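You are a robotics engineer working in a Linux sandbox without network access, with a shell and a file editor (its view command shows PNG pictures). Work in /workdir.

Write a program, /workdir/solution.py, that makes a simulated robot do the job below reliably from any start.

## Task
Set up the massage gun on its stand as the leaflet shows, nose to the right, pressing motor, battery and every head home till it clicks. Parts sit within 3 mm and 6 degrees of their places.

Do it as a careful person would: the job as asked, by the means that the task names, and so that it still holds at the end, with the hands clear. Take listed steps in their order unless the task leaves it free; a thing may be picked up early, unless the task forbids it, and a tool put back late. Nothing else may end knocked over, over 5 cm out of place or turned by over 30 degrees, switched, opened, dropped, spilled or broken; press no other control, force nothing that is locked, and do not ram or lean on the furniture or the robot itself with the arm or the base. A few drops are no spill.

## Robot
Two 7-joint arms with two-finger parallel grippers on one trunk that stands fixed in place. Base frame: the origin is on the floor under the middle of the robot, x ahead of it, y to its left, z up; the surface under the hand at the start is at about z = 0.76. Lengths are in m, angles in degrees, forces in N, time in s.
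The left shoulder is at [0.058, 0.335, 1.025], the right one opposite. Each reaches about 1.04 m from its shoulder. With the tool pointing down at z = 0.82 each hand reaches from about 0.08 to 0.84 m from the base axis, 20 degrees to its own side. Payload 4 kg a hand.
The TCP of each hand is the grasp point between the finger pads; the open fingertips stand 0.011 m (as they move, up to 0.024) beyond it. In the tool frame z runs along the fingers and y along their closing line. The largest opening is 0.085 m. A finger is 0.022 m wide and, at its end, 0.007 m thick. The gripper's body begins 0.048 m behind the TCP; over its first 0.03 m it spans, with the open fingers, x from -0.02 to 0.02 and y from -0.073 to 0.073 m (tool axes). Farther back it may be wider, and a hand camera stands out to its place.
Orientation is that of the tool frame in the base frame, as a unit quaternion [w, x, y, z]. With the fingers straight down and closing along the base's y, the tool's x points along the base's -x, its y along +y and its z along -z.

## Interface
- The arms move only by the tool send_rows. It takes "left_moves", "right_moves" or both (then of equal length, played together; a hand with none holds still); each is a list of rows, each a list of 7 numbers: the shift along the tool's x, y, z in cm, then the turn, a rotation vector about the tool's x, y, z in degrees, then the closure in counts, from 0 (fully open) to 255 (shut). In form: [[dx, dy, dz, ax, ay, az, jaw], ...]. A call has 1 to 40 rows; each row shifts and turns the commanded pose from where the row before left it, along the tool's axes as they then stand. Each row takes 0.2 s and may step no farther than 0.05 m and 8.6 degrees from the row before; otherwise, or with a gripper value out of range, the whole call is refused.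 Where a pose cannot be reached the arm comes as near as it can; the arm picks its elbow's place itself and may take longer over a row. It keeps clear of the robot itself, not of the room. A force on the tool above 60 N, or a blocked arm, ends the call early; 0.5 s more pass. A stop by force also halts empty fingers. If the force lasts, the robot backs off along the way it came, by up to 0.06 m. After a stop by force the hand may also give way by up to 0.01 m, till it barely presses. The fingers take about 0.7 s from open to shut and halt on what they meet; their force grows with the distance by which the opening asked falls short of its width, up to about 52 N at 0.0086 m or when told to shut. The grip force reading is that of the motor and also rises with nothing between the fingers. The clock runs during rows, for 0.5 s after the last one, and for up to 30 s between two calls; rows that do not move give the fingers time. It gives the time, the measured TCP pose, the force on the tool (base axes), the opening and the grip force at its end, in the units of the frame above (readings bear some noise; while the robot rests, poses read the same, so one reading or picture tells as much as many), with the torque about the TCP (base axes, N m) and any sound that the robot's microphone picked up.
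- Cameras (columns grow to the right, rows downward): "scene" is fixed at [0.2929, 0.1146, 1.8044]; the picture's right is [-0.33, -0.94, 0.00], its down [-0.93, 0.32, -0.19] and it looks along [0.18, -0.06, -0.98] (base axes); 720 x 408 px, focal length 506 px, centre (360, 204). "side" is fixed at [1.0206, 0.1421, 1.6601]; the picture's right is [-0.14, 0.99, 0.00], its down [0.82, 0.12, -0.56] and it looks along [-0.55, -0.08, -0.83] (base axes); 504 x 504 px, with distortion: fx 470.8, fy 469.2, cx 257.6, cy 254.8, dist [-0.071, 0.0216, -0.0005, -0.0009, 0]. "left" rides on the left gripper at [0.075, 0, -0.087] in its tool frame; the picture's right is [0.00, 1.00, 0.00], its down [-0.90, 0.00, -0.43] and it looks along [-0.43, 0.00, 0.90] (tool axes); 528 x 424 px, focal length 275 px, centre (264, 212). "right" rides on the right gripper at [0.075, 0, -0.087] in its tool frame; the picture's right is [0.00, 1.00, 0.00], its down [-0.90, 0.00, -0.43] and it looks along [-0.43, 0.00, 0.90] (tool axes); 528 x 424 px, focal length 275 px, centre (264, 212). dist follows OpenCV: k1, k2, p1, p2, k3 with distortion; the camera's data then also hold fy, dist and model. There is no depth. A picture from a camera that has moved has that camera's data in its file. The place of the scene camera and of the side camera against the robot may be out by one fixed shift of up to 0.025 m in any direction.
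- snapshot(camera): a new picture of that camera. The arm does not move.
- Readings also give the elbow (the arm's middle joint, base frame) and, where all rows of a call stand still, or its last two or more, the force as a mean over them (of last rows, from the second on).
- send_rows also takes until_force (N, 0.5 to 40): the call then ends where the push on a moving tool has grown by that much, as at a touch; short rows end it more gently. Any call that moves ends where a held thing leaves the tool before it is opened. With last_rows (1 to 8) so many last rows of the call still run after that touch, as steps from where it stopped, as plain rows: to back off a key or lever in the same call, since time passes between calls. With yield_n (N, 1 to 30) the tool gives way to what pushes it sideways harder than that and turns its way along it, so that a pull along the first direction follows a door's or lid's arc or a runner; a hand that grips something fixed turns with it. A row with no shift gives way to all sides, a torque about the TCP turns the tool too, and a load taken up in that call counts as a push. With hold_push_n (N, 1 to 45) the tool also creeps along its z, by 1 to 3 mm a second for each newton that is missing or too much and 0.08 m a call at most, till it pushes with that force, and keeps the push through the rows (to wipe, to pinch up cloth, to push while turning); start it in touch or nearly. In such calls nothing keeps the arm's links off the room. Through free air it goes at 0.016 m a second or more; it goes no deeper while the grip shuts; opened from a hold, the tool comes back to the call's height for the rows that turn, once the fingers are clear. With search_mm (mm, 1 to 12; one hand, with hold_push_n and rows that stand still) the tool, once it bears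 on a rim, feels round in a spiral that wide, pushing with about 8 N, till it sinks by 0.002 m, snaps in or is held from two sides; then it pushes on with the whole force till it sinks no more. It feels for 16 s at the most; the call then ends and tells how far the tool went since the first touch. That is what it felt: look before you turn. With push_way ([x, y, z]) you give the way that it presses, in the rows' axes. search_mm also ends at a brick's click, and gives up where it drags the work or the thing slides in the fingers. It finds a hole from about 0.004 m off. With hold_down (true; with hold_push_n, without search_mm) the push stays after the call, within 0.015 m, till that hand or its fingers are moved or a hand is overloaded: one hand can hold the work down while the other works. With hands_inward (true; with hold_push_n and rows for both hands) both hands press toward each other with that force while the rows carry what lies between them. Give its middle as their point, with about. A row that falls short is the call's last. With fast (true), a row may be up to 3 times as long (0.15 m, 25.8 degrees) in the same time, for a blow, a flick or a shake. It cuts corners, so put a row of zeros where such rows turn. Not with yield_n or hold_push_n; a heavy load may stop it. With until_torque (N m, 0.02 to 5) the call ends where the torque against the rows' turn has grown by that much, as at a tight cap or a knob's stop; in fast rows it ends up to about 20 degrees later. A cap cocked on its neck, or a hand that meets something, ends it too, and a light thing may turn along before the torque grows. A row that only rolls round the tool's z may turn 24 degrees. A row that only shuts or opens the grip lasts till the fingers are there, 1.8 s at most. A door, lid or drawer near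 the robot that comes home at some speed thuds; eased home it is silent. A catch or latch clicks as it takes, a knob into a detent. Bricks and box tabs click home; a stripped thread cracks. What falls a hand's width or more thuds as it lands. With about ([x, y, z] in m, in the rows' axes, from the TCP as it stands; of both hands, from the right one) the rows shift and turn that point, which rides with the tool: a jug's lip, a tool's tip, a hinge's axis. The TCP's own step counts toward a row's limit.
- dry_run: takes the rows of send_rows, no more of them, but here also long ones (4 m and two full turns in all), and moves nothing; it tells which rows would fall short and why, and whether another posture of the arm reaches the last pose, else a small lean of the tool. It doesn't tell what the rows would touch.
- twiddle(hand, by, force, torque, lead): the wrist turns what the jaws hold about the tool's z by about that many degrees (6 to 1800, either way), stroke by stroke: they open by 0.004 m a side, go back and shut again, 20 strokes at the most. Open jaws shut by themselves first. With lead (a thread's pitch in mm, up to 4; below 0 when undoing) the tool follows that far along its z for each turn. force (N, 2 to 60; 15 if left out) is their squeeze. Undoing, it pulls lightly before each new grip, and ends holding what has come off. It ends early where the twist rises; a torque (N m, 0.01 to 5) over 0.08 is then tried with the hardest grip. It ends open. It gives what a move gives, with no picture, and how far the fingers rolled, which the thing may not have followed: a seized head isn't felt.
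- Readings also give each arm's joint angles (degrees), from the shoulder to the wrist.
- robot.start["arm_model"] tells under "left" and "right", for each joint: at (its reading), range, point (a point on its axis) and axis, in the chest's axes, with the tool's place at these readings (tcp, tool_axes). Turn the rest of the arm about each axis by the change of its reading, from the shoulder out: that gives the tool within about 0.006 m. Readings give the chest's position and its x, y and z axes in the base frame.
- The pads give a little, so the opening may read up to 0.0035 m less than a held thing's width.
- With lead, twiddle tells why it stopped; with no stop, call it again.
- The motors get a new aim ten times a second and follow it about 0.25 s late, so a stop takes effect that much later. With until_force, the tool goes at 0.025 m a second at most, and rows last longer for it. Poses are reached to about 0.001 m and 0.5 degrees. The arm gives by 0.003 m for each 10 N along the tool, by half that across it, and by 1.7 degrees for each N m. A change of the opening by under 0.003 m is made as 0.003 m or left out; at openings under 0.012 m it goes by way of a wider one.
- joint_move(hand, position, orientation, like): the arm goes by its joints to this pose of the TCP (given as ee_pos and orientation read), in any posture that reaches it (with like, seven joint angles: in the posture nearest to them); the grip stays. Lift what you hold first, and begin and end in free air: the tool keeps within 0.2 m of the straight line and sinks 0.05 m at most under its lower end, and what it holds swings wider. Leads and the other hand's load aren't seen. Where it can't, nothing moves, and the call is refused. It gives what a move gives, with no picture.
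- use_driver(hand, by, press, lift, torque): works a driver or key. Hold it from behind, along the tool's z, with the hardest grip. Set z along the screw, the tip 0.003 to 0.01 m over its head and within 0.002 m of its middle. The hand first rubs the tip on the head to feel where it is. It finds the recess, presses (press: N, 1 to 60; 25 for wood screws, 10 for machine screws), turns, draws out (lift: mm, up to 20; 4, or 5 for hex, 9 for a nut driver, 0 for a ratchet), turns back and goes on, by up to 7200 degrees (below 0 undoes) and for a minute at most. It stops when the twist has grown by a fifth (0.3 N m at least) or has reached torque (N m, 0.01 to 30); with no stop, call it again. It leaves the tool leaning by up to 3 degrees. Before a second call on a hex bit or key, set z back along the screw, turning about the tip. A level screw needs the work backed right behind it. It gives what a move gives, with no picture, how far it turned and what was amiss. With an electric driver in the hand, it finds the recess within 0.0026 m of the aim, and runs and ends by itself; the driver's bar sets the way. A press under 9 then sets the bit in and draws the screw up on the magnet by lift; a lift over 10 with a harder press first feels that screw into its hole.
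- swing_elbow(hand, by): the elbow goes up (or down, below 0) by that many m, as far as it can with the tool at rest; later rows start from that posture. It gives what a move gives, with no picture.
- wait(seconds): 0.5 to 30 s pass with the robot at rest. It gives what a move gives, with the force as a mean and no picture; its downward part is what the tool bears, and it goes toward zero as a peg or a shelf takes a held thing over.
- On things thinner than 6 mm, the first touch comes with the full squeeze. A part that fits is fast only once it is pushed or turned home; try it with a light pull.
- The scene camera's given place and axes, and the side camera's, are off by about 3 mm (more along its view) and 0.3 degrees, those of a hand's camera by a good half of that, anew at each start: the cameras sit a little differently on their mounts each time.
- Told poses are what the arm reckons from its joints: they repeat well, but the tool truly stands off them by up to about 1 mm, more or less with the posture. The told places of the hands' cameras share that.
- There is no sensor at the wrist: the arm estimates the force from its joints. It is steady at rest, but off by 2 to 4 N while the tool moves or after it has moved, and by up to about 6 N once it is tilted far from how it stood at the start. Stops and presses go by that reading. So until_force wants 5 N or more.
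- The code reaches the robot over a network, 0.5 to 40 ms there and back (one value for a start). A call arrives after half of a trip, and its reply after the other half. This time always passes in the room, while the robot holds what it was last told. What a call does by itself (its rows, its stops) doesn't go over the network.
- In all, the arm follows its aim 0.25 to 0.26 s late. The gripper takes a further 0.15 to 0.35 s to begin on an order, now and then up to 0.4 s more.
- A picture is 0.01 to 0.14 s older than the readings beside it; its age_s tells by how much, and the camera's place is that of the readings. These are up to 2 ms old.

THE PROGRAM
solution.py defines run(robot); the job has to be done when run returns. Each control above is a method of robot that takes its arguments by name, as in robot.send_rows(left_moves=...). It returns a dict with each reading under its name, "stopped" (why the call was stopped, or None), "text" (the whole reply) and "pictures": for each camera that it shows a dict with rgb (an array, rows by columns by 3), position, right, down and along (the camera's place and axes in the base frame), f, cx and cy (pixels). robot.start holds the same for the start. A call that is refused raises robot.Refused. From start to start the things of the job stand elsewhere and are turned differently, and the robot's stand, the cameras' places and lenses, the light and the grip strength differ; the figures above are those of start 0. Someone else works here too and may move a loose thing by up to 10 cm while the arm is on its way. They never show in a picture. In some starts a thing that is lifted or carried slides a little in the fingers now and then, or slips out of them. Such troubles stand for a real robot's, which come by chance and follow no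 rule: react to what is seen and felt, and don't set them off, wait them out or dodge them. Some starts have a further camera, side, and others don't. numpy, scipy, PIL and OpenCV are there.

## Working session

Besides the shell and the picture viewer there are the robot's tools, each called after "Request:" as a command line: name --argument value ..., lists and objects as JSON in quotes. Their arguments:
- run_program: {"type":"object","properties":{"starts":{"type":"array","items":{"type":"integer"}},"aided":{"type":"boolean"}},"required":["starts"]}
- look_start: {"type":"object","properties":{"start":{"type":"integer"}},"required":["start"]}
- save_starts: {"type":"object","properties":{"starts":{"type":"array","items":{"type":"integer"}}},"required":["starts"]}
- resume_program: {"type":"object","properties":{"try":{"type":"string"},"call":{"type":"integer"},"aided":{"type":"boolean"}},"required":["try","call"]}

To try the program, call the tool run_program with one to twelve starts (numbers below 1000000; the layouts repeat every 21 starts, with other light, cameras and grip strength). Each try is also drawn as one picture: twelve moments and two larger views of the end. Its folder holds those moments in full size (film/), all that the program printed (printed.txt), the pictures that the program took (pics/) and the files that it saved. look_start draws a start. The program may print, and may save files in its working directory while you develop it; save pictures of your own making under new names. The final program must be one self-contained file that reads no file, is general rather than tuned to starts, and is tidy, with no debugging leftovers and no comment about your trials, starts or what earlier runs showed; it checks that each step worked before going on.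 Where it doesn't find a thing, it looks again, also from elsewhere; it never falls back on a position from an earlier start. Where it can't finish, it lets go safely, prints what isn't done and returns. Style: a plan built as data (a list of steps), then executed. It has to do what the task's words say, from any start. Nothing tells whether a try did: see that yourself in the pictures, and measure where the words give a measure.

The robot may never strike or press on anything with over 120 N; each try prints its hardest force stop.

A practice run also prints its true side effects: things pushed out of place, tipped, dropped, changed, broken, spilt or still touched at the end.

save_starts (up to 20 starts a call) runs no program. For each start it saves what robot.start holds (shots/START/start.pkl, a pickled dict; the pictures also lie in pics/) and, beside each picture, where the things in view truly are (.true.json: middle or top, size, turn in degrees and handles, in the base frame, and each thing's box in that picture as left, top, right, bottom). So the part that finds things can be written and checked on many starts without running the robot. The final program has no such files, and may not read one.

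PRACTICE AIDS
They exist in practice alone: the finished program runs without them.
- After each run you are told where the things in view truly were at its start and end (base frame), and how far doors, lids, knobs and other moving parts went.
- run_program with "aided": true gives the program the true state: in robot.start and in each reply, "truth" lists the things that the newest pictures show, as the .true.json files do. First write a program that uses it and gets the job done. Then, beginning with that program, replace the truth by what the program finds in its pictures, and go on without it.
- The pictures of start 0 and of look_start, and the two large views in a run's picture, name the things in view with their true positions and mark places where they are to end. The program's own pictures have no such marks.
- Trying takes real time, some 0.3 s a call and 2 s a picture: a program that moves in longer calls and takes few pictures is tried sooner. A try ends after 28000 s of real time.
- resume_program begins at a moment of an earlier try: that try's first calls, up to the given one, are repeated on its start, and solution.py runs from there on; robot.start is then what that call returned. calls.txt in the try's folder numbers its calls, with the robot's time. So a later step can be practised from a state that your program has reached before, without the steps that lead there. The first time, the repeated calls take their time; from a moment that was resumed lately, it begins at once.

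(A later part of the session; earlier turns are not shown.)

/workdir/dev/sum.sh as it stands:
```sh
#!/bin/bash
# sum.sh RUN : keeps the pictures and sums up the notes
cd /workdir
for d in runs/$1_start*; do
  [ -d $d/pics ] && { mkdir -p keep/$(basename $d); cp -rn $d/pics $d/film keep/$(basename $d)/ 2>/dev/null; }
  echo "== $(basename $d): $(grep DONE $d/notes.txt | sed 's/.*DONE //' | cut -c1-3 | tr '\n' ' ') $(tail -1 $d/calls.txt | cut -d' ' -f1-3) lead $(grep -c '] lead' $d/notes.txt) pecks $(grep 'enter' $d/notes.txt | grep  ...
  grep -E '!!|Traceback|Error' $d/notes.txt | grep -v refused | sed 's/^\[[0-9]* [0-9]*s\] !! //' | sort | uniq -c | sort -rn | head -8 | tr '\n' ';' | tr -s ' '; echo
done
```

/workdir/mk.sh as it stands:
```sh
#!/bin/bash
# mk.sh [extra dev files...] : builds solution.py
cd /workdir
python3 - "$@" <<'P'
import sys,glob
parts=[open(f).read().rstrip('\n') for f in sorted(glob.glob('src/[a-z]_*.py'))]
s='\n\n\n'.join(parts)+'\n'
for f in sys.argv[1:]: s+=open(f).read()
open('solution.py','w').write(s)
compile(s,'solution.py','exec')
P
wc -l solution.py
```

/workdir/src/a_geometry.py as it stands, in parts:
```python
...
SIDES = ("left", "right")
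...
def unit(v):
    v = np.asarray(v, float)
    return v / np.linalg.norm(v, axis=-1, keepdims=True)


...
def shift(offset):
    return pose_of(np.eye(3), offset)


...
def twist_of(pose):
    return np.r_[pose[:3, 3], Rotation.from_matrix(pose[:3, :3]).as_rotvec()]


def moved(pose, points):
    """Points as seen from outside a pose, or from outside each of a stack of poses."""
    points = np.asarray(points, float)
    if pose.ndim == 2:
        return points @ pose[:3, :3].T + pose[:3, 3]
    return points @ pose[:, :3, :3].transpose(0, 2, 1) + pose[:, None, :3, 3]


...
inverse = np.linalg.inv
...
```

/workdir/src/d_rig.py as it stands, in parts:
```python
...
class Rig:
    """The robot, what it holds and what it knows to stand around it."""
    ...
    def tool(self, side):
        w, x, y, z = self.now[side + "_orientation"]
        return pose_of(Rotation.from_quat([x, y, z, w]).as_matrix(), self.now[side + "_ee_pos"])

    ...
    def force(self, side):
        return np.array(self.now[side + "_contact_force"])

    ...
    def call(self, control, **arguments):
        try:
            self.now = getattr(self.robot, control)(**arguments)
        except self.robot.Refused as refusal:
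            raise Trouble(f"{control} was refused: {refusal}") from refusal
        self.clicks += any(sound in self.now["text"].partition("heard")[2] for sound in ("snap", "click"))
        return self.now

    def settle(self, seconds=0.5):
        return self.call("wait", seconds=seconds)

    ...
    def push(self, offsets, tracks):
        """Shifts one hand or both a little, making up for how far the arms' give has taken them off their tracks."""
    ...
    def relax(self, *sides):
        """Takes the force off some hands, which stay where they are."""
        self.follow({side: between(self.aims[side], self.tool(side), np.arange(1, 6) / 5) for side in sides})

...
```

Request:
run_program --starts '[14,17,18]' --aided true

```text
start 14: the program ran to its end; ended at 1266 s after 794 calls; force stops 0; side effects: none; picture: runs/020_start14/film.png
truly, at the start (base frame, m): gun stand middle [0.659, -0.024, 0.79], turned -91.0 degrees; gun handle middle [0.591, -0.215, 0.836], turned -165.0 degrees; gun motor middle [0.609, 0.236, 0.819], turned -91.0 degrees; spare battery middle [0.776, -0.293, 0.793], turned -142.0 degrees; flat head middle [0.682, -0.234, 0.808], turned -1.0 degrees; bullet head middle [0.727, -0.324, 0.786], turned -124.0 degrees; fork head middle [0.643, -0.308, 0.785], turned -171.0 degrees; wedge head middle [0.688, 0.266, 0.814], turned -1.0 degrees; thumb head middle [0.762, 0.185, 0.814], turned -1.0 degrees; cushion head middle [0.687, 0.186, 0.812], turned -1.0 degrees; ball head middle [0.763, 0.265, 0.818], turned -1.0 degrees; red gym shorts middle [0.702, 0.466, 0.79], its own corners (two of the hem, then the upper outer ends) [[0.658, 0.353, 0.785], [0.631, 0.468, 0.761], [0.778, 0.502, 0.762],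 [0.678, 0.332, 0.767]], the middle of its top edge [0.825, 0.431, 0.776], 19% lying open; grey latch tongue middle [0.823, -0.174, 0.904], turned to 0.0 degrees (shut 0.0, open 20.0)
truly, at the end (base frame, m): gun stand middle [0.661, -0.023, 0.79], turned -91.0 degrees; gun handle middle [0.697, 0.017, 0.842], turned -174.0 degrees; gun motor middle [0.697, 0.014, 0.925], turned -90.0 degrees; spare battery middle [0.695, -0.128, 0.816], turned -98.0 degrees; flat head middle [0.628, 0.103, 0.816], turned 27.0 degrees; bullet head middle [0.628, 0.052, 0.825], turned 169.0 degrees; fork head middle [0.627, 0.003, 0.824], turned 89.0 degrees; wedge head middle [0.626, -0.047, 0.822], turned -91.0 degrees; thumb head middle [0.626, -0.097, 0.822], turned 91.0 degrees; cushion head middle [0.625, -0.148, 0.82], turned -9.0 degrees; ball head middle [0.697, -0.083, 0.932], turned 5.0 degrees; red gym shorts middle [0.702, 0.466, 0.79], its own corners (two of the hem, then the upper outer ends) [[0.658, 0.353, 0.785], [0.631, 0.468, 0.761], [0.778, 0.502, 0.762], [0.678, 0.332, 0.767]], the middle of its top edge [0.825, 0.431, 0.776], 19% lying open
truly, parts that move: grey latch tongue turns from 0 (shut) to 20 (open) degrees: 0 at the start, 0 to 0 on the way, 0 at the end; kitchen scale tare button slides from 0 (shut) to 2 (open) mm: -0 at the start, -0 to -0 on the way, -0 at the end; A-marked box front latch turns from 0 (shut) to 165 (open) degrees: 165 at the start, 165 to 165 on the way, 165 at the end; collar grip turns from 0 (shut) to 40 (open) degrees: -0 at the start, -0 to -0 on the way, -0 at the end

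start 17: the program ran to its end; ended at 1053 s after 661 calls; force stops 0; side effects: none; picture: runs/020_start17/film.png
truly, at the start (base frame, m): gun stand middle [0.561, -0.012, 0.79], turned -91.0 degrees; gun handle middle [0.638, -0.338, 0.836], turned 135.0 degrees; gun motor middle [0.512, 0.248, 0.819], turned -91.0 degrees; spare battery middle [0.668, -0.261, 0.793], turned -151.0 degrees; flat head middle [0.582, -0.222, 0.808], turned -1.0 degrees; bullet head middle [0.542, -0.308, 0.786], turned -95.0 degrees; fork head middle [0.504, -0.38, 0.771], turned -12.0 degrees; wedge head middle [0.591, 0.278, 0.814], turned -1.0 degrees; thumb head middle [0.664, 0.197, 0.814], turned -1.0 degrees; cushion head middle [0.589, 0.198, 0.812], turned -1.0 degrees; ball head middle [0.666, 0.277, 0.818], turned -1.0 degrees; red gym shorts middle [0.602, 0.466, 0.79], its own corners (two of the hem, then the upper outer ends) [[0.558, 0.353, 0.785], [0.531, 0.468, 0.761], [0.678, 0.502, 0.762], [0.578, 0.332, 0.767]], the middle of its top edge [0.725, 0.431, 0.776], 19% lying open; grey latch tongue middle [0.723, -0.174, 0.904], turned to 0.0 degrees (shut 0.0, open 20.0); A-marked box front latch middle [0.733, -0.174, 0.911], turned to 165.0 degrees (shut 0.0, open 165.0); drying board middle [0.586, -0.012, 0.779], turned -91.0 degrees; massage gun leaflet middle [0.845, 0.167, 0.893], turned -88.0 degrees
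truly, at the end (base frame, m): gun stand middle [0.561, -0.012, 0.79], turned -91.0 degrees; gun handle middle [0.598, 0.028, 0.842], turned 165.0 degrees; gun motor middle [0.598, 0.025, 0.925], turned -90.0 degrees; spare battery middle [0.595, -0.117, 0.816], turned 96.0 degrees; flat head middle [0.53, 0.115, 0.816], turned 72.0 degrees; bullet head middle [0.529, 0.064, 0.825], turned -80.0 degrees; fork head middle [0.528, 0.014, 0.824], turned 89.0 degrees; wedge head middle [0.527, -0.036, 0.822], turned -90.0 degrees; thumb head middle [0.526, -0.086, 0.822], turned 88.0 degrees; cushion head middle [0.525, -0.136, 0.82], turned -23.0 degrees; ball head middle [0.598, -0.072, 0.932], turned 179.0 degrees; red gym shorts middle [0.602, 0.466, 0.79], its own corners (two of the hem, then the upper outer ends) [[0.558, 0.353, 0.785], [0.531, 0.468, 0.761], [0.678, 0.502, 0.762], [0.578, 0.332, 0.767]], the middle of its top edge [0.725, 0.431, 0.776], 19% lying open
truly, parts that move: grey latch tongue turns from 0 (shut) to 20 (open) degrees: 0 at the start, 0 to 0 on the way, 0 at the end; A-marked box front latch turns from 0 (shut) to 165 (open) degrees: 165 at the start, 165 to 165 on the way, 165 at the end; kitchen scale tare button slides from 0 (shut) to 2 (open) mm: -0 at the start, -0 to -0 on the way, -0 at the end; A-marked box rear latch turns from 0 (shut) to 165 (open) degrees: 165 at the start, 165 to 165 on the way, 165 at the end; collar grip turns from 0 (shut) to 40 (open) degrees: -0 at the start, -0 to -0 on the way, -0 at the end
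solution.py:31: RuntimeWarning: invalid value encountered in divide
  return v / np.linalg.norm(v, axis=-1, keepdims=True)

start 18: the program ran to its end; ended at 971 s after 601 calls; force stops 0; side effects: none; picture: runs/020_start18/film.png
truly, at the start (base frame, m): gun stand middle [0.615, -0.091, 0.79], turned -92.0 degrees; gun handle middle [0.555, -0.299, 0.836], turned -92.0 degrees; gun motor middle [0.571, 0.169, 0.819], turned -92.0 degrees; spare battery middle [0.711, -0.369, 0.793], turned -152.0 degrees; flat head middle [0.678, -0.294, 0.788], turned 45.0 degrees; bullet head middle [0.54, -0.506, 0.772], turned -129.0 degrees; fork head middle [0.55, -0.379, 0.815], turned -2.0 degrees; wedge head middle [0.65, 0.198, 0.814], turned -2.0 degrees; thumb head middle [0.722, 0.115, 0.814], turned -2.0 degrees; cushion head middle [0.647, 0.118, 0.812], turned -2.0 degrees; ball head middle [0.725, 0.195, 0.818], turned -2.0 degrees; grey latch tongue middle [0.773, -0.224, 0.904], turned to 0.0 degrees (shut 0.0, open 20.0); A-marked box front latch middle [0.783, -0.224, 0.911], turned to 165.0 degrees (shut 0.0, open 165.0); drying board middle [0.64, -0.092, 0.779], turned -92.0 degrees; red gym shorts middle [0.652, 0.416, 0.79], its own corners (two of the hem, then the upper outer ends) [[0.608, 0.303, 0.785], [0.581, 0.418, 0.761], [0.728, 0.452, 0.762], [0.628, 0.282, 0.767]], the middle of its top edge [0.775, 0.381, 0.776], 19% lying open
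truly, at the end (base frame, m): gun stand middle [0.616, -0.091, 0.79], turned -92.0 degrees; gun handle middle [0.654, -0.052, 0.842], turned -64.0 degrees; gun motor middle [0.654, -0.055, 0.925], turned -91.0 degrees; spare battery middle [0.648, -0.197, 0.816], turned -91.0 degrees; flat head middle [0.586, 0.035, 0.816], turned 101.0 degrees; bullet head middle [0.585, -0.015, 0.825], turned 5.0 degrees; fork head middle [0.583, -0.065, 0.824], turned 88.0 degrees; wedge head middle [0.581, -0.115, 0.822], turned -91.0 degrees; thumb head middle [0.579, -0.165, 0.822], turned 88.0 degrees; cushion head middle [0.578, -0.215, 0.82], turned 9.0 degrees; ball head middle [0.651, -0.152, 0.932], turned 178.0 degrees; red gym shorts middle [0.652, 0.416, 0.79], its own corners (two of the hem, then the upper outer ends) [[0.608, 0.303, 0.785], [0.581, 0.418, 0.761], [0.728, 0.452, 0.762], [0.628, 0.282, 0.767]], the middle of its top edge [0.775, 0.381, 0.776], 19% lying open
truly, parts that move: grey latch tongue turns from 0 (shut) to 20 (open) degrees: 0 at the start, 0 to 0 on the way, 0 at the end; A-marked box front latch turns from 0 (shut) to 165 (open) degrees: 165 at the start, 165 to 165 on the way, 165 at the end; kitchen scale tare button slides from 0 (shut) to 2 (open) mm: -0 at the start, -0 to -0 on the way, -0 at the end
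```

```bash
cd /workdir; dev/sum.sh 020; grep -h "press ball" runs/020_start{14,18}/notes.txt | sed 's/ | /\n   /g'; grep -hE "press (motor|flat|thumb)" runs/020_start{14,17}/notes.txt | cut -c1-700
```

```text
== 020_start14: bat han mot bal for wed thu cus bul fla  789 1265.9 s lead 5 pecks 3
 3 the ball doesn't go home;
== 020_start17: bat han mot bal for wed thu cus bul fla  658 1052.5 s lead 3 pecks 0
 2 the right arm was stopped on its way;
== 020_start18: bat han mot bal for wed thu cus bul fla  599 971.2 s lead 2 pecks 2
 1 the ball doesn't go home;
[254 420s] press ball F5,5:14.3/[0.9 0.9]/0.6 B4[0.4 -0.3 0.0]/0.2
   F8,8:14.4/[1.3 1.0]/0.7 B7[0.8 -0.5 -0.1]/0.3
   F12,12:14.5/[2.3 1.1]/0.7 B9[1.2 -0.7 -0.1]/0.8
   F15,15:14.6/[2.5 1.2]/0.9 B13[1.5 -1.0 -0.1]/0.8
   F17,18:14.8/[2.0 1.2]/1.3 B15[1.4 -1.2 -0.1]/0.8
   F21,22:14.7/[2.2 1.6]/1.4 B19[1.3 -1.2 -0.1]/0.8
   F24,24:14.9/[2.0 1.0]/1.2 B22[1.1 -1.4 -0.1]/1.0
   F27,27:14.5/[2.0 1.3]/1.4 B23[1.0 -0.9 -0.1]/1.0
   F29,29:14.6/[2.2 1.5]/1.2 B26[1.0 -1.1 -0.1]/1.0
   F32,32:15.4/[1.3 1.1]/1.3 B30[0.8 -1.8 -0.2]/1.0
   F34,34:15.3/[1.6 0.2]/1.4 B31[0.8 -1.7 -0.2]/0.9
   F1,1:15.4/[1.6 -1.3]/1.8 B3[0.8 -2.0 -0.2]/1.0 STOP
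   F-0,1:15.4/[1.7 -2.0]/1.7 B2[0.6 -2.2 -0.2]/1.1 False
[300 478s] press ball F5,5:13.8/[1.2 0.6]/0.3 B5[0.4 -0.2 -0.1]/0.3
   F8,8:13.9/[1.4 0.7]/0.5 B8[0.6 -0.4 -0.1]/0.4
   F12,12:14.1/[2.3 0.4]/0.5 B11[1.0 -0.5 -0.1]/0.6
   F15,15:14.5/[2.2 0.1]/0.7 B13[1.2 -0.9 -0.1]/0.8
   F18,18:15.0/[2.4 0.1]/0.8 B16[1.2 -1.2 -0.1]/0.9
   F21,22:14.8/[2.0 0.3]/1.2 B18[1.4 -1.0 -0.1]/0.9
   F25,25:14.6/[2.3 0.3]/0.8 B22[1.0 -0.8 -0.1]/1.0
   F28,28:14.8/[2.1 0.1]/1.0 B25[0.8 -1.0 -0.1]/0.9
   F31,31:14.9/[1.9 0.3]/1.3 B27[1.2 -1.1 -0.1]/1.0
   F32,32:15.2/[2.3 -0.3]/0.8 B29[1.0 -1.7 0.0]/1.0
   F33,34:15.1/[2.3 -0.3]/1.0 B31[0.9 -1.5 0.0]/1.0
   F2,3:15.6/[1.1 -1.3]/1.3 B3[0.1 -2.3 -0.1]/0.9 STOP
   F1,1:15.6/[1.2 -1.7]/1.3 B2[0.0 -2.4 -0.2]/1.1 False
[345 535s] press ball F3,3:13.5/[1.1 0.7]/0.5 B4[0.3 -0.3 0.0]/0.2
   F7,7:13.6/[1.3 1.0]/0.8 B7[1.1 -0.2 -0.3]/0.4
   F10,10:13.8/[1.9 1.2]/0.8 B9[1.3 -0.4 -0.3]/0.5
   F14,14:13.8/[2.5 1.1]/1.0 B13[1.6 -0.5 -0.3]/0.9
   F17,17:14.0/[2.6 1.2]/1.2 B16[1.5 -0.6 -0.3]/1.0
   F20,20:14.1/[2.3 1.1]/1.3 B19[1.5 -0.9 -0.4]/0.9
   F24,24:14.2/[2.4 0.7]/0.9 B22[1.7 -1.0 -0.4]/0.8
   F27,27:14.2/[2.6 0.9]/1.1 B25[1.4 -1.1 -0.4]/0.9
   F28,28:15.2/[2.2 0.5]/1.2 B28[1.2 -2.0 -0.6]/1.0
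   F30,30:14.9/[2.0 0.3]/1.1 B28[0.4 -1.6 -0.5]/1.1
   F2,2:14.4/[1.9 1.2]/1.6 B2[0.6 -1.2 -0.4]/1.0 STOP
   F0,1:14.7/[2.0 0.8]/1.6 B1[0.3 -1.5 -0.5]/1.1 False
[412 637s] press ball F3,3:11.0/[0.7 -0.1]/0.4 B5[0.0 -0.5 -0.1]/0.2
   F7,7:11.0/[1.3 -0.1]/0.5 B8[0.5 -0.9 0.0]/0.4
   F10,10:11.0/[1.7 -0.1]/0.7 B10[0.8 -1.1 0.0]/0.5
   F8,8:7.0/[1.7 -0.7]/0.7 B11[0.7 -2.6 -0.1]/1.0
   F9,9:5.6/[1.2 -0.1]/1.0 B12[0.6 -1.3 -0.2]/0.6
   F13,14:5.8/[1.9 0.1]/1.0 B15[1.0 -1.4 -0.2]/0.8
   F17,17:5.5/[1.9 0.1]/1.2 B17[1.1 -1.4 -0.2]/0.9
   F19,19:5.2/[2.3 0.0]/1.3 B20[1.4 -1.9 -0.2]/1.1
   F20,20:4.7/[1.9 -0.2]/1.2 B22[1.3 -1.4 -0.2]/0.9
   F23,23:3.9/[2.3 -0.2]/1.1 B24[1.2 -1.4 -0.3]/0.7
   F27,27:3.8/[2.8 -0.3]/0.7 B26[1.1 -1.3 -0.2]/0.9
   F29,29:3.7/[1.4 0.0]/1.1 B31[1.0 -1.3 -0.2]/0.5
   F31,32:3.4/[1.3 0.0]/1.3 B32[1.1 -1.2 -0.2]/0.5
   F30,30:-0.4/[1.5 -0.6]/1.3 B33[0.3 -1.7 -0.4]/0.9 click
   F-2,3:-0.7/[0.8 -0.4]/1.2 B3[-0.1 -1.2 -0.4]/0.8 True
[228 388s] press ball F6,7:13.7/[-0.6 1.5]/0.3 B4[0.8 -0.2 0.0]/0.3
   F9,10:14.2/[-0.6 1.4]/0.6 B8[0.9 -0.7 -0.1]/0.5
   F14,14:14.5/[-0.2 1.3]/0.7 B12[1.1 -1.0 0.1]/0.8
   F17,18:14.6/[-0.2 1.2]/0.9 B14[1.3 -1.1 0.1]/0.8
   F20,21:14.7/[0.2 1.4]/0.9 B16[1.4 -1.0 0.1]/0.9
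   F24,24:14.4/[0.5 1.3]/1.2 B19[1.5 -0.7 0.2]/0.9
   F26,27:14.7/[0.5 1.2]/1.4 B23[1.4 -1.0 0.1]/1.0
   F30,30:14.4/[1.2 1.2]/1.2 B25[1.6 -1.0 0.2]/1.1
   F32,33:14.6/[0.2 0.5]/1.7 B29[1.0 -1.3 0.1]/1.0
   F34,34:15.4/[1.2 -0.8]/1.7 B30[1.0 -2.1 -0.1]/1.1
   F2,3:16.3/[1.5 -2.6]/1.8 B4[0.9 -3.4 -0.3]/1.1 STOP
   F1,2:16.2/[1.8 -2.4]/1.9 B4[0.8 -3.4 -0.3]/1.2 False
[265 434s] press ball F4,4:7.2/[1.0 0.2]/0.2 B6[0.3 -0.3 0.0]/0.2
   F7,7:7.5/[1.1 0.2]/0.6 B9[1.3 -0.5 0.1]/0.5
   F10,10:6.6/[1.4 0.0]/0.6 B12[1.3 -0.9 0.2]/0.5
   F13,13:6.4/[1.5 0.0]/0.7 B14[1.1 -1.2 0.1]/0.7
   F15,15:6.4/[1.8 -0.1]/0.9 B17[1.3 -1.6 0.1]/1.0
   F18,18:5.8/[2.0 0.2]/1.3 B19[1.4 -1.6 0.1]/1.0
   F21,21:5.1/[1.5 0.2]/1.1 B21[1.3 -1.3 0.1]/0.8
   F24,24:4.8/[1.7 0.4]/1.0 B23[1.2 -1.4 0.1]/0.7
   F23,23:1.4/[1.4 0.0]/0.7 B24[0.9 -2.2 0.3]/0.8 click
   F-3,4:0.5/[1.1 0.6]/0.6 B4[0.1 -1.2 0.0]/0.4 True
[185 319s] press motor F3,3:1.9/[0.3 0.5]/0.2 | F7,7:1.9/[0.3 0.5]/0.2 | F9,9:1.8/[0.4 0.5]/0.2 | F12,12:1.7/[0.5 0.4]/0.2 | F15,15:1.4/[0.7 0.6]/0.4 | F17,18:1.3/[0.7 0.6]/0.6 | F20,21:0.8/[0.7 0.8]/0.5 click | F-0,1:0.8/[0.4 0.8]/0.6 True
[608 974s] press thumb F4,5:12.0/[0.3 -0.3]/0.5 | F9,10:12.0/[0.3 -0.3]/0.5 | F7,7:7.1/[0.3 -0.2]/0.5 | F10,11:6.6/[0.3 -0.2]/0.5 | F14,15:6.2/[0.3 -0.2]/0.6 | F18,18:5.8/[0.3 -0.3]/0.8 | F22,23:5.0/[0.3 -0.3]/0.8 | F26,27:4.5/[0.3 -0.3]/0.9 | F25,26:0.6/[0.3 -0.1]/0.9 click | F1,3:0.6/[0.3 0.0]/0.9 True
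[776 1239s] press flat F5,6:11.4/[-0.2 0.1]/0.3 | F9,9:11.4/[-0.1 0.2]/0.3 | F9,10:6.9/[0.0 0.2]/0.4 | F11,11:6.4/[0.0 0.2]/0.4 | F15,15:5.7/[0.0 0.0]/0.4 | F17,18:5.3/[0.1 -0.0]/0.5 | F20,21:4.9/[-0.1 0.3]/0.5 | F23,24:4.4/[0.1 -0.0]/0.5 | F24,25:2.7/[0.5 -0.6]/0.6 | F25,26:-0.1/[0.4 -0.5]/0.8 click | F3,5:-0.1/[0.7 -0.4]/0.8 True
[194 334s] press motor F1,1:1.2/[0.2 -0.3]/0.3 | F5,5:1.1/[-0.1 -0.0]/0.4 | F9,9:1.1/[0.2 -0.1]/0.4 | F13,13:1.0/[0.0 -0.2]/0.4 | F17,17:0.9/[0.1 -0.4]/0.4 | F20,21:-0.1/[-0.0 -0.0]/0.5 click | F-1,1:0.1/[0.5 -0.6]/0.3 True
[404 659s] press thumb F-1,3:8.8/[0.3 0.3]/0.2 | F6,7:8.7/[0.3 0.1]/0.2 | F7,8:6.5/[0.5 0.2]/0.2 | F12,14:5.6/[0.3 0.3]/0.2 | F16,18:5.0/[0.4 0.1]/0.2 | F19,20:4.3/[0.4 -0.0]/0.5 | F16,17:-0.0/[0.6 -0.0]/0.5 click | F-9,9:-0.1/[0.6 -0.0]/0.5 True
[634 1013s] press flat F3,4:11.7/[0.3 -0.1]/0.2 | F7,8:11.7/[0.3 -0.2]/0.1 | F6,7:6.5/[-0.0 0.0]/0.2 | F10,11:6.1/[0.3 0.0]/0.1 | F13,14:5.8/[0.4 0.0]/0.2 | F16,17:5.3/[0.5 0.1]/0.3 | F19,20:4.5/[0.7 0.4]/0.4 | F21,22:3.9/[1.6 1.0]/0.5 | F20,20:0.2/[0.8 0.3]/0.8 click | F-0,3:0.2/[0.7 0.3]/0.8 True
```

```bash
cd /workdir; grep -h "enter" runs/019_start*/notes.txt runs/020_start*/notes.txt | grep -v -E "battery|handle|motor" | sed -E 's/^\[[0-9]+ [0-9]+s\] enter //' | awk '{n=$1; s=n; for(i=2;i<=NF;i++) if ($i ~ /^(9:|F)/ && $i !~ /False/) {split($i,a,":"); split(a[2],b,"/"); if (b[1]<20) s=s" "b[1]}; print s}' | sort | tr '\n' ';'; echo; sed -n '/next_move ball/,/DONE ball/p' runs/020_start14/notes.txt | grep -v "press ball" | cut -c1-250
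```

```text
ball -0.9;ball 10.0;ball 10.1;ball 10.2;ball 10.3;ball 10.5;ball 10.5;ball 10.5;ball 10.6;ball 10.7;ball 10.7;ball 10.7;ball 10.9;ball 10.9;ball 10.9;ball 11.1;ball 11.3;ball 11.5;ball 11.6;ball 11.8;ball 14.7 16.2 15.8 12.5;ball 16.3 15.3 14.7 13.3;ball 16.9 15.3 14.7 13.6;ball 16.9 15.8 15.2 13.7;ball 18.0 17.1 16.6 15.6 15.1 13.5;ball 5.6;ball 6.9;ball 9.6;ball 9.7;ball 9.8;bullet 11.6;bullet 4.2;bullet 4.4;bullet 5.2;bullet 5.3;bullet 5.4;bullet 5.6;bullet 5.7;bullet 6.0;bullet 8.4;bullet 8.8;cushion 11.1;cushion 11.1;cushion 11.4;cushion 11.5;cushion 11.9;cushion 11.9;cushion 12.1;cushion 12.9;cushion 15.9 7.1;cushion 16.5 16.6 16.8 16.9 16.3 16.9 16.5;cushion 17.0 17.0 17.3 17.1 16.7 17.2 16.8;cushion 5.2;cushion 7.6;flat 11.4;flat 11.5;flat 11.7;flat 11.7;flat 11.8;flat 11.9;flat 12.1;flat 5.6;flat 6.1;flat 8.8;flat 9.5;fork 10.3;fork 11.3;fork 11.6;fork 12.0;fork 12.0;fork 12.0;fork 12.3;fork 12.3;fork 15.5 17.4 12.4;fork 5.5;fork 5.5;fork 5.8;fork 6.0;thumb 10.6;thumb 11.1;thumb 11.3;thumb 11.4;thumb 11.6;thumb 12.0;thumb 12.0;thumb 5.8;thumb 8.3;thumb 8.5;thumb 9.3;wedge 11.8;wedge 12.7;wedge 5.1;wedge 5.3;wedge 5.7;wedge 5.7;wedge 6.2;wedge 6.2;wedge 6.5;wedge 9.5;wedge 9.6;
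[198 339s] next_move ball direct r1.6 p45 z43 w46+20
[206 357s] grasp ball w44.9/46 err[1.4 0.0 0.7] t0/0
[210 364s] !! joint_move was refused: it found no way there; nothing moved
[212 369s] lead right [-30 -11  -7  20 -29  12 -30] off [-1  1 -3 -1  3  0 -1]
[220 379s] measure ball n2 q0.81 host0.57 chg 1.7mm 2.5deg off[-4.0 -1.6 60.7] 2.4deg err[0.9 0.7 0.9] t92/90
[225 386s] measure ball n2 q0.80 host0.58 chg 1.2mm 0.5deg off[-0.6 -0.6 28.0] 0.5deg err[0.7 0.7 1.5] t91/88
[232 397s] grasp motor w51.5/52 err[0.3 -0.4 -0.1] t0/0
[233 398s] steady left
[241 410s] enter ball F-1,1:24.2/[0.6 0.9]/0.2 | F-0,1:16.9/[0.8 0.9]/0.0 STOP | F-1,2:22.6/[1.0 -0.7]/0.0 | F0,1:15.8/[2.0 0.3]/0.0 STOP | F-2,2:22.4/[-2.2 -0.9]/0.0 | F1,1:15.2/[-1.2 0.5]/0.2 STOP | F-1,2:22.3/[0.0 0.3]/0.4 | F-0,2:13.7/[0.7 1.7]/0
[253 418s]    * send_rows 35 stopped in row 1 (right hand): the arm was blocked; the commanded pose is now the measured one
[254 420s] !! the ball doesn't go home
[266 437s] measure ball n2 q0.82 host0.59 chg 1.1mm 2.6deg off[-2.8 -2.5 60.9] 2.6deg err[1.4 0.7 1.5] t93/91
[271 443s] measure ball n2 q0.81 host0.56 chg 0.7mm 0.4deg off[0.2 -1.4 27.1] 0.2deg err[1.4 0.6 1.4] t91/88
[278 454s] grasp motor w51.5/52 err[1.0 -0.4 -0.2] t0/0
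[279 455s] steady left
[287 467s] enter ball F-0,1:23.3/[-0.1 -0.4]/0.2 | F0,1:16.9/[0.6 0.3]/0.1 STOP | F-0,1:22.3/[1.6 -0.4]/0.2 | F0,2:15.3/[2.1 -0.8]/0.1 STOP | F-1,2:22.7/[-2.7 -0.2]/0.4 | F1,1:14.7/[-2.0 0.4]/0.4 STOP | F0,1:22.7/[0.2 0.6]/0.2 | F1,2:13.6/[0.7 0.6]/0
[299 475s]    * send_rows 35 stopped in row 1 (right hand): the arm was blocked; the commanded pose is now the measured one
[300 478s] !! the ball doesn't go home
[312 494s] measure ball n2 q0.85 host0.61 chg 0.7mm 1.5deg off[-1.4 -3.5 60.4] 2.3deg err[1.3 0.6 0.9] t92/90
[317 501s] measure ball n2 q0.84 host0.59 chg 0.9mm 0.3deg off[-0.1 -0.3 27.4] 0.2deg err[1.1 0.7 0.9] t92/89
[324 512s] grasp motor w51.5/52 err[0.9 -0.2 -0.0] t0/0
[325 512s] steady left
[333 525s] enter ball F-0,0:23.2/[-0.3 -0.4]/0.1 | F-0,1:16.3/[0.4 0.3]/0.1 STOP | F-2,2:22.4/[0.9 -0.9]/0.2 | F0,2:15.3/[2.3 0.3]/0.1 STOP | F-2,2:22.4/[-2.8 -0.7]/0.4 | F1,2:14.7/[-2.0 0.3]/0.4 STOP | F-0,1:23.1/[0.3 0.7]/0.1 | F-1,2:13.3/[1.4 1.8]
[344 532s]    * send_rows 35 stopped in row 1 (right hand): the arm was blocked; the commanded pose is now the measured one
[345 535s] !! the ball doesn't go home
[355 553s]    * send_rows 6 touch
[359 562s] lay_down 
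[365 571s] locate ball q0.24 err[1.2 -0.2 -1.0] t68/74
[365 571s] next_move ball direct r0.7 p30 z45 w46+20
[373 591s] grasp ball w45.3/46 err[1.2 -0.9 -0.7] t68/74
[382 604s] measure ball n2 q0.70 host0.37 chg 0.6mm 5.5deg off[-1.9 -5.1 59.7] 6.2deg err[0.2 0.3 0.2] t97/96
[387 611s] measure ball n2 q0.68 host0.41 chg 0.5mm 0.5deg off[1.5 -0.7 26.3] 0.4deg err[0.4 0.4 -0.1] t90/90
[394 621s] grasp motor w51.5/52 err[0.6 0.2 -0.1] t0/0
[395 622s] steady left
[397 626s] enter ball F-1,1:22.8/[-0.2 -0.6]/0.3 | F0,2:10.5/[0.8 0.3]/0.4 STOP True
[418 649s] install DONE ball
```

```bash
cd /workdir; sed -n '/next_move ball/,/DONE ball/p' runs/020_start18/notes.txt | grep -v "press ball" | cut -c1-250; grep -B6 -A6 "was stopped" runs/020_start17/notes.txt | cut -c1-260
```

```text
[169 298s] next_move ball direct r0.6 p45 z43 w46+20
[176 309s] grasp ball w44.7/46 err[1.6 0.8 0.6] t0/0
[188 334s] measure ball n2 q0.76 host0.50 chg 2.2mm 3.1deg off[-3.6 -3.0 59.3] 2.6deg err[-0.8 -0.8 0.7] t92/90
[193 340s] measure ball n2 q0.77 host0.51 chg 0.7mm 0.2deg off[-0.2 -0.4 26.8] 0.5deg err[-0.0 -0.2 1.4] t90/88
[203 359s] grasp motor w51.7/52 err[0.7 -0.2 0.7] t0/0
[204 360s] steady left
[216 378s] enter ball F2,2:23.1/[-0.2 -0.6]/0.3 | F3,3:18.0/[0.2 0.2]/0.4 STOP | F2,2:22.6/[1.0 -0.6]/0.6 | F3,4:17.1/[1.0 0.7]/0.1 STOP | F3,3:22.6/[-1.7 -0.7]/0.4 | F4,5:16.6/[-1.2 0.2]/0.2 STOP | F2,2:22.6/[0.7 -0.1]/0.7 | F3,3:15.6/[0.6 1.4]/0.5 
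[227 385s]    * send_rows 35 stopped in row 1 (right hand): the arm was blocked; the commanded pose is now the measured one
[228 388s] !! the ball doesn't go home
[240 404s] measure ball n2 q0.81 host0.39 chg 0.5mm 1.0deg off[0.7 -6.2 58.5] 0.9deg err[1.1 -0.7 0.4] t91/91
[245 410s] measure ball n2 q0.82 host0.39 chg 0.6mm 0.7deg off[0.3 -0.5 26.9] 0.5deg err[1.3 -0.2 0.3] t91/91
[252 421s] grasp motor w51.7/52 err[0.4 0.7 0.7] t0/0
[253 422s] steady left
[255 426s] enter ball F3,3:22.8/[-0.2 0.3]/0.3 | F0,1:6.9/[0.7 0.2]/0.3 STOP True
[271 447s] install DONE ball
[41 98s] locate battery q0.64 err[0.4 0.1 -1.2] t90/90
[41 98s] locate handle q0.50 err[0.0 -0.8 -0.3] t0/0
[41 98s] locate flat q0.94 err[-0.3 -0.3 -0.5] t0/0
[41 98s] next_move battery DETOUR r2.3 p90 z30 w38+20
[50 115s] grasp battery w37.6/38 err[-0.6 -0.9 -1.2] t90/90
[55 124s]    * joint_move  stopped (right hand): the held thing left the tool; the commanded pose is now the measured one heard: thud
[55 125s] !! the right arm was stopped on its way
[67 140s] locate battery q0.36 err[0.4 0.0 0.1] t90/90
[73 152s] locate battery q0.52 err[-0.3 0.2 -0.6] t89/90
[73 152s] next_move battery direct r1.2 p45 z52 w38+20
[83 167s] grasp battery w37.6/38 err[-0.3 0.2 -0.6] t89/90
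[97 194s] measure battery n2 q0.59 host0.69 chg 0.9mm 0.8deg off[-0.5 1.2 59.5] 0.8deg err[0.2 -1.7 -1.1] t1/0
[102 198s] measure battery n2 q0.64 host0.69 chg 0.9mm 1.6deg off[-0.2 -0.6 34.5] 1.6deg err[0.5 -1.0 -2.0] t2/0
--
[485 788s]    * send_rows 6 touch
[489 797s] lay_down 
[495 805s] locate bullet q0.71 err[0.2 -0.2 0.0] t91/92
[495 805s] next_move bullet direct r2.0 p60 z45 w22+20
[502 818s] grasp bullet w22.0/22 err[0.2 -0.2 0.3] t91/92
[507 827s]    * joint_move  stopped (right hand): the held thing left the tool; the commanded pose is now the measured one
[507 829s] !! the right arm was stopped on its way
[518 842s] locate bullet q0.72 err[-0.2 0.1 -0.5] t92/92
[527 857s] locate bullet q0.79 err[-0.5 -0.0 -0.7] t92/92
[527 857s] locate flat q0.84 err[0.4 -0.4 -0.3] t0/0
[527 857s] next_move bullet DETOUR r4.2 p90 z37 w74+11
[537 878s] grasp bullet w74.0/74 err[0.4 -1.0 -0.8] t92/93
[543 889s]    * send_rows 6 touch
```

```bash
cd /workdir; grep -c blocked runs/0{18,19,20}_start*/notes.txt; grep -h -A1 blocked runs/019_start*/notes.txt | cut -c1-220 | head -30; grep -E "^(25[0-4]) " runs/020_start14/calls.txt | cut -c1-400
```

```text
runs/018_start0/notes.txt:0
runs/018_start10/notes.txt:0
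runs/018_start2/notes.txt:0
runs/018_start4/notes.txt:0
runs/018_start5/notes.txt:0
runs/018_start8/notes.txt:0
runs/019_start10/notes.txt:0
runs/019_start11/notes.txt:0
runs/019_start12/notes.txt:0
runs/019_start13/notes.txt:0
runs/019_start14/notes.txt:0
runs/019_start15/notes.txt:0
runs/019_start16/notes.txt:0
runs/019_start5/notes.txt:0
runs/020_start14/notes.txt:3
runs/020_start17/notes.txt:0
runs/020_start18/notes.txt:1
250 418.8 s send_rows
251 420.4 s send_rows
252 422.8 s send_rows
253 424.3 s send_rows
254 425.4 s send_rows
```

```bash
cd /workdir; cat > dev/x3.py <<'EOF'

np.set_printoptions(precision=1,suppress=True,linewidth=200)
def run(robot):
    rig=Rig.__new__(Rig);rig.robot=robot;rig.now=robot.start;rig.clicks=0;rig.jaws={s:255 for s in SIDES};rig.aims={s:rig.tool(s) for s in SIDES}
    t0={s:rig.tool(s) for s in SIDES};up=unit(np.array([-0.017,-1,0]))
    def show(tag):
        print(tag,*[f"{s[0]} F{rig.force(s)} off{(rig.tool(s)[:3,3]-t0[s][:3,3])*1000} r{np.degrees(np.linalg.norm(twist_of(inverse(t0[s])@rig.tool(s))[3:])):.1f} lag{np.linalg.norm(rig.aims[s][:3,3]-rig.tool(s)[:3,3])*1000:.0f}/{np.degrees(np.linalg.norm(twist_of(inverse(rig.aims[s])@rig.tool(s))[3:])):.1f}" for s in SIDES],str(rig.now['stopped'])[:70],rig.clicks)
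    show('start')
    follow=rig.follow
    rig.follow=lambda paths,**k: follow(paths)
    tracks=dict(t0)
    for i in range(24):
        F=max(np.linalg.norm(rig.force(s)) for s in SIDES)
        if F>50: break
        tracks['right']=shift(((rig.tool('right')[:3,3]-tracks['right'][:3,3])@up)*up)@tracks['right']
        ok=rig.push({'right':-0.003*up,'left':0.003*up},tracks)
        if i>5 or not ok: show(i)
        if not ok: break
    rig.relax(*SIDES);show('relaxed')
    rig.follow=follow
EOF
./mk.sh dev/x3.py
```

```text
2277 solution.py
```

Request:
resume_program --try "020_start14" --call 241

```text
start 14: the program ran to its end; ended at 423 s after 9 calls; force stops 0; side effects: gun motor is still touched; gun ball is still touched; picture: runs/021_start14/film.png
truly, at the start (base frame, m): gun stand middle [0.659, -0.024, 0.79], turned -91.0 degrees; gun handle middle [0.591, -0.215, 0.836], turned -165.0 degrees; gun motor middle [0.609, 0.236, 0.819], turned -91.0 degrees; spare battery middle [0.776, -0.293, 0.793], turned -142.0 degrees; flat head middle [0.682, -0.234, 0.808], turned -1.0 degrees; bullet head middle [0.727, -0.324, 0.786], turned -124.0 degrees; fork head middle [0.643, -0.308, 0.785], turned -171.0 degrees; wedge head middle [0.688, 0.266, 0.814], turned -1.0 degrees; thumb head middle [0.762, 0.185, 0.814], turned -1.0 degrees; cushion head middle [0.687, 0.186, 0.812], turned -1.0 degrees; ball head middle [0.763, 0.265, 0.818], turned -1.0 degrees; red gym shorts middle [0.702, 0.466, 0.79], its own corners (two of the hem, then the upper outer ends) [[0.658, 0.353, 0.785], [0.631, 0.468, 0.761], [0.778, 0.502, 0.762], [0.678, 0.332, 0.767]], the middle of its top edge [0.825, 0.431, 0.776], 19% lying open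; grey latch tongue middle [0.823, -0.174, 0.904], turned to 0.0 degrees (shut 0.0, open 20.0)
truly, at the end (base frame, m): gun stand middle [0.66, -0.024, 0.79], turned -91.0 degrees; gun handle middle [0.697, 0.017, 0.842], turned -173.0 degrees; gun motor middle [0.699, 0.014, 0.925], turned -89.0 degrees; spare battery middle [0.694, -0.129, 0.816], turned -98.0 degrees; flat head middle [0.682, -0.234, 0.808], turned -1.0 degrees; bullet head middle [0.723, -0.321, 0.786], turned 152.0 degrees; fork head middle [0.643, -0.308, 0.785], turned -171.0 degrees; wedge head middle [0.688, 0.266, 0.814], turned -1.0 degrees; thumb head middle [0.762, 0.185, 0.814], turned -1.0 degrees; cushion head middle [0.687, 0.186, 0.812], turned -1.0 degrees; ball head middle [0.697, -0.101, 0.928], turned 179.0 degrees; grey latch tongue middle [0.823, -0.174, 0.904], turned to 0.0 degrees (shut 0.0, open 20.0); A-marked box front latch middle [0.833, -0.174, 0.911], turned to 165.0 degrees (shut 0.0, open 165.0); drying board middle [0.684, -0.024, 0.779], turned -91.0 degrees; A-marked box middle [0.973, -0.174, 0.848], turned 0.0 degrees; massage gun leaflet middle [0.947, 0.201, 0.893], turned -91.0 degrees
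truly, parts that move: grey latch tongue turns from 0 (shut) to 20 (open) degrees: 0 at the start, 0 to 0 on the way, 0 at the end; kitchen scale tare button slides from 0 (shut) to 2 (open) mm: -0 at the start, -0 to -0 on the way, -0 at the end; A-marked box front latch turns from 0 (shut) to 165 (open) degrees: 165 at the start, 165 to 165 on the way, 165 at the end; collar grip turns from 0 (shut) to 40 (open) degrees: -0 at the start, -0 to -0 on the way, -0 at the end
start l F[-0.7  8.5  3. ] off[0. 0. 0.] r0.0 lag0/0.0 r F[ -1.2 -10.8   0.1] off[0. 0. 0.] r0.0 lag0/0.0 None 0
6 l F[-1.8 28.9  4.3] off[ 0.5 -1.8 -0.1] r1.0 lag18/1.4 r F[ -2.2 -31.5   3.4] off[ 0.8 -1.9 -1.8] r0.9 lag23/1.6 None 0
7 l F[-0.1  1.8  1.4] off[ 0.1 -2.1 -0.1] r1.1 lag0/0.0 r F[-0.1 -0.2 -0.5] off[ 0.1 -1.8 -3.3] r1.6 lag0/0.0 stopped in row 1 (right hand): the arm was blocked; the commanded pose 0
relaxed l F[0.  0.4 1.7] off[ 0.1 -2.2 -0.1] r1.0 lag0/0.2 r F[-0.1  0.4 -0.3] off[ 0.  -1.9 -3.4] r1.7 lag0/0.2 None 0
```

```bash
cd /workdir; OMP_NUM_THREADS=1 python3 dev/t21.py 020_start14:220 020_start14:225 020_start18:188 020_start18:193; grep -h "measure ball" runs/019_start*/notes.txt runs/020_start*/notes.txt | grep -E "off\[[-0-9. ]+ 2[0-9]\." | sed -E 's/.*(q0.[0-9]+) host.*err/\1 /' | tr '\n' ';'
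```

```text
223 [(75, 1), (77, 10), (72, 3), (76, 16), (58, 14), (71, 29), (25, 30), (70, 3), (74, 3), (39, 4), (2, 2)]
223 ball 2 q0.80 host0.58 chg 1.0 0.5 err[0.7  0.41 1.22] tilt90.0/88
191 [(81, 1), (79, 5), (80, 9), (73, 16), (77, 16), (69, 28), (64, 24), (21, 2), (80, 2), (80, 1), (72, 1)]
191 ball 2 q0.77 host0.51 chg 0.4 0.6 err[-0.28 -0.13  1.5 ] tilt91.1/88
q0.56 [1.5 -0.7 1.3] t89/89;q0.53 [1.8 -1.0 1.0] t89/90;q0.41 [-1.6 3.6 7.2] t90/59;q0.81 [-1.0 0.5 0.4] t88/87;q0.81 [-0.9 0.7 0.5] t88/88;q0.52 [0.8 -0.1 -0.6] t90/92;q0.80 [1.5 -0.2 0.7] t87/88;q0.77 [1.5 0.0 0.5] t89/88;q0.77 [1.9 -0.1 0.9] t89/88;q0.71 [1.9 1.0 0.9] t89/88;q0.76 [1.6 0.5 0.7] t90/88;q0.80 [1.6 0.5 0.7] t90/88;q0.80 [1.8 0.0 0.5] t88/88;q0.64 [1.3 1.0 0.8] t90/89;q0.77 [2.1 0.3 0.8] t88/88;q0.64 [1.6 1.5 1.2] t90/89;q0.60 [1.0 1.1 0.6] t90/90;q0.86 [-0.7 -0.7 0.0] t89/90;q0.79 [0.2 -0.9 -0.6] t89/90;q0.65 [-0.2 -0.4 -0.7] t90/92;q0.64 [-0.4 -0.7 -0.9] t90/94;q0.83 [0.3 -0.9 -0.1] t90/90;q0.65 [0.2 -0.4 -0.7] t90/89;q0.80 [0.7 0.7 1.5] t91/88;q0.81 [1.4 0.6 1.4] t91/88;q0.84 [1.1 0.7 0.9] t92/89;q0.68 [0.4 0.4 -0.1] t90/90;q0.50 [-0.1 0.0 -0.8] t90/90;q0.77 [-0.0 -0.2 1.4] t90/88;q0.82 [1.3 -0.2 0.3] t91/91;
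```

View /workdir/v/a.png

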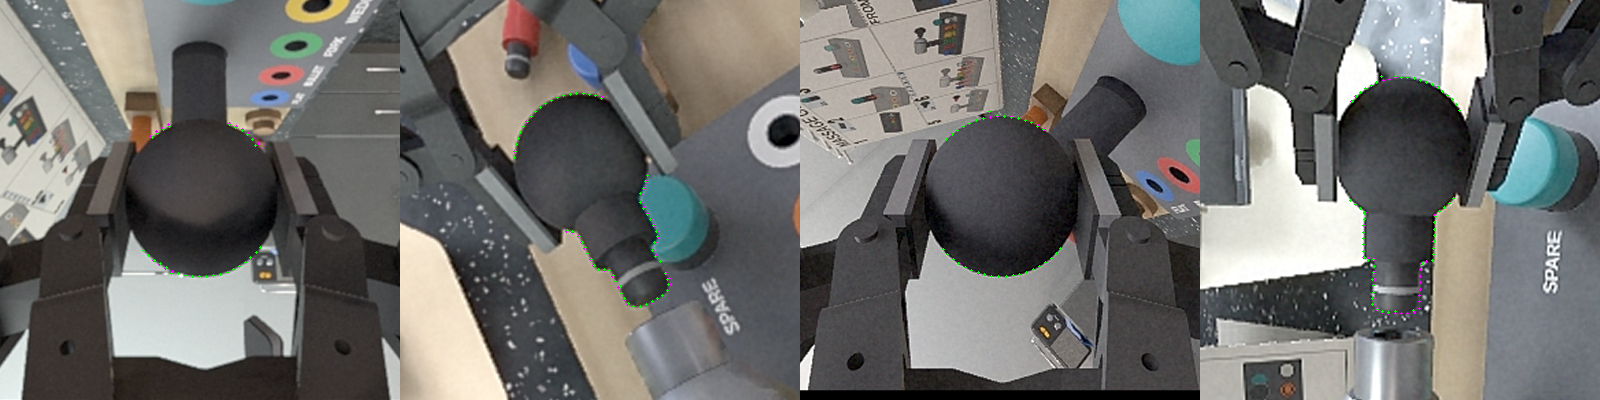

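```bash
cd /workdir; cat > dev/x3.py <<'EOF'

np.set_printoptions(precision=1,suppress=True,linewidth=200)
def run(robot):
    rig=Rig.__new__(Rig);rig.robot=robot;rig.now=robot.start;rig.clicks=0;rig.jaws={s:255 for s in SIDES};rig.aims={s:rig.tool(s) for s in SIDES}
    t0={s:rig.tool(s) for s in SIDES};up=unit(np.array([-0.017,-1,0]))
    def show(tag):
        print(tag,f"t{rig.now['time_s']:.1f}",*[f"{s[0]} F{rig.force(s)} off{(rig.tool(s)[:3,3]-t0[s][:3,3])*1000} r{np.degrees(np.linalg.norm(twist_of(inverse(t0[s])@rig.tool(s))[3:])):.1f} lag{np.linalg.norm(rig.aims[s][:3,3]-rig.tool(s)[:3,3])*1000:.0f}/{np.degrees(np.linalg.norm(twist_of(inverse(rig.aims[s])@rig.tool(s))[3:])):.1f}" for s in SIDES],str(rig.now['stopped'])[:70],rig.clicks)
    show('start');print(t0['left'][:3,3]-t0['right'][:3,3],(t0['left'][:3,3]-t0['right'][:3,3])*1000)
    Zr=[[0.]*6+[255]]
    for F in (15,25,35,45):
        mid=moved(inverse(rig.tool('right')),(rig.tool('left')[:3,3]+rig.tool('right')[:3,3])/2)
        try:
            rig.call('send_rows',left_moves=Zr*5,right_moves=Zr*5,hold_push_n=F,hands_inward=True,about=mid.tolist())
        except Trouble as t: print(t)
        show(F)
    print([l for l in rig.now['text'].split('\n') if not any(k in l for k in('_pos','orient','joint','elbow','chest','width','force:','moment'))])
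    rig.settle(2);show('after')
EOF
./mk.sh dev/x3.py
```

```text
2274 solution.py
```

Request:
resume_program --try "020_start14" --call 239

```text
start 14: the program ran to its end; ended at 423 s after 5 calls; force stops 0; side effects: gun motor is still touched; gun ball is still touched; picture: runs/022_start14/film.png
truly, at the start (base frame, m): gun stand middle [0.659, -0.024, 0.79], turned -91.0 degrees; gun handle middle [0.591, -0.215, 0.836], turned -165.0 degrees; gun motor middle [0.609, 0.236, 0.819], turned -91.0 degrees; spare battery middle [0.776, -0.293, 0.793], turned -142.0 degrees; flat head middle [0.682, -0.234, 0.808], turned -1.0 degrees; bullet head middle [0.727, -0.324, 0.786], turned -124.0 degrees; fork head middle [0.643, -0.308, 0.785], turned -171.0 degrees; wedge head middle [0.688, 0.266, 0.814], turned -1.0 degrees; thumb head middle [0.762, 0.185, 0.814], turned -1.0 degrees; cushion head middle [0.687, 0.186, 0.812], turned -1.0 degrees; ball head middle [0.763, 0.265, 0.818], turned -1.0 degrees; red gym shorts middle [0.702, 0.466, 0.79], its own corners (two of the hem, then the upper outer ends) [[0.658, 0.353, 0.785], [0.631, 0.468, 0.761], [0.778, 0.502, 0.762], [0.678, 0.332, 0.767]], the middle of its top edge [0.825, 0.431, 0.776], 19% lying open; grey latch tongue middle [0.823, -0.174, 0.904], turned to 0.0 degrees (shut 0.0, open 20.0)
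truly, at the end (base frame, m): gun stand middle [0.66, -0.024, 0.79], turned -91.0 degrees; gun handle middle [0.7, 0.014, 0.843], turned -171.0 degrees; gun motor middle [0.706, 0.007, 0.926], turned -87.0 degrees; spare battery middle [0.694, -0.129, 0.816], turned -98.0 degrees; flat head middle [0.682, -0.234, 0.808], turned -1.0 degrees; bullet head middle [0.723, -0.321, 0.786], turned 152.0 degrees; fork head middle [0.643, -0.308, 0.785], turned -171.0 degrees; wedge head middle [0.688, 0.266, 0.814], turned -1.0 degrees; thumb head middle [0.762, 0.185, 0.814], turned -1.0 degrees; cushion head middle [0.687, 0.186, 0.812], turned -1.0 degrees; ball head middle [0.707, -0.108, 0.921], turned 166.0 degrees; grey latch tongue middle [0.823, -0.174, 0.904], turned to 0.0 degrees (shut 0.0, open 20.0); A-marked box front latch middle [0.833, -0.174, 0.911], turned to 165.0 degrees (shut 0.0, open 165.0); drying board middle [0.684, -0.024, 0.779], turned -91.0 degrees; A-marked box middle [0.973, -0.174, 0.848], turned 0.0 degrees; massage gun leaflet middle [0.947, 0.201, 0.893], turned -91.0 degrees
truly, parts that move: grey latch tongue turns from 0 (shut) to 20 (open) degrees: 0 at the start, 0 to 0 on the way, 0 at the end; kitchen scale tare button slides from 0 (shut) to 2 (open) mm: -0 at the start, -0 to -0 on the way, -0 at the end; A-marked box front latch turns from 0 (shut) to 165 (open) degrees: 165 at the start, 165 to 165 on the way, 165 at the end; collar grip turns from 0 (shut) to 40 (open) degrees: -0 at the start, -0 to -0 on the way, -0 at the end
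start t413.9 l F[0.2 4.2 3.9] off[0. 0. 0.] r0.0 lag0/0.0 r F[-0.6 -4.9  0.6] off[0. 0. 0.] r0.0 lag0/0.0 None 0
[0.  0.1 0. ] [  3.2 139.2   1. ]
15 t415.4 l F[-2.4 14.3  3.6] off[ 1.5 -0.9  0. ] r0.9 lag2/0.9 r F[ -1.4 -15.1   0.9] off[ 1.4 -0.9 -0.1] r0.6 lag2/0.6 None 0
25 t416.9 l F[-2.  23.5  3.5] off[ 2.8 -1.4  0.1] r1.7 lag3/1.7 r F[ -3.8 -26.5   2.1] off[ 3.3 -1.4 -0.1] r1.0 lag4/1.0 None 0
35 t418.9 l F[1.6 2.2 1.4] off[ 3.5 -5.6  0.1] r2.4 lag7/2.4 r F[-1.1 -0.6  0. ] off[ 4.9 -4.3 -7.5] r3.2 lag10/3.2 stopped in row 5 (right hand): the arm was blocked; the commanded pose 0
45 t420.4 l F[-5.9 30.   8.4] off[ 7.6 -9.8  0.3] r4.7 lag12/4.7 r F[ -4.7 -29.    3.2] off[ 10.6  -7.4 -10.4] r5.5 lag17/5.5 None 0
['time_s: 420.4', 'stops so far: 1']
after t422.9 l F[-5.  28.8  7.8] off[  7.7 -11.    0.4] r4.5 lag13/4.5 r F[ -3.8 -28.4   2.5] off[ 10.5  -8.3 -11.7] r6.0 lag18/6.0 None 0
```

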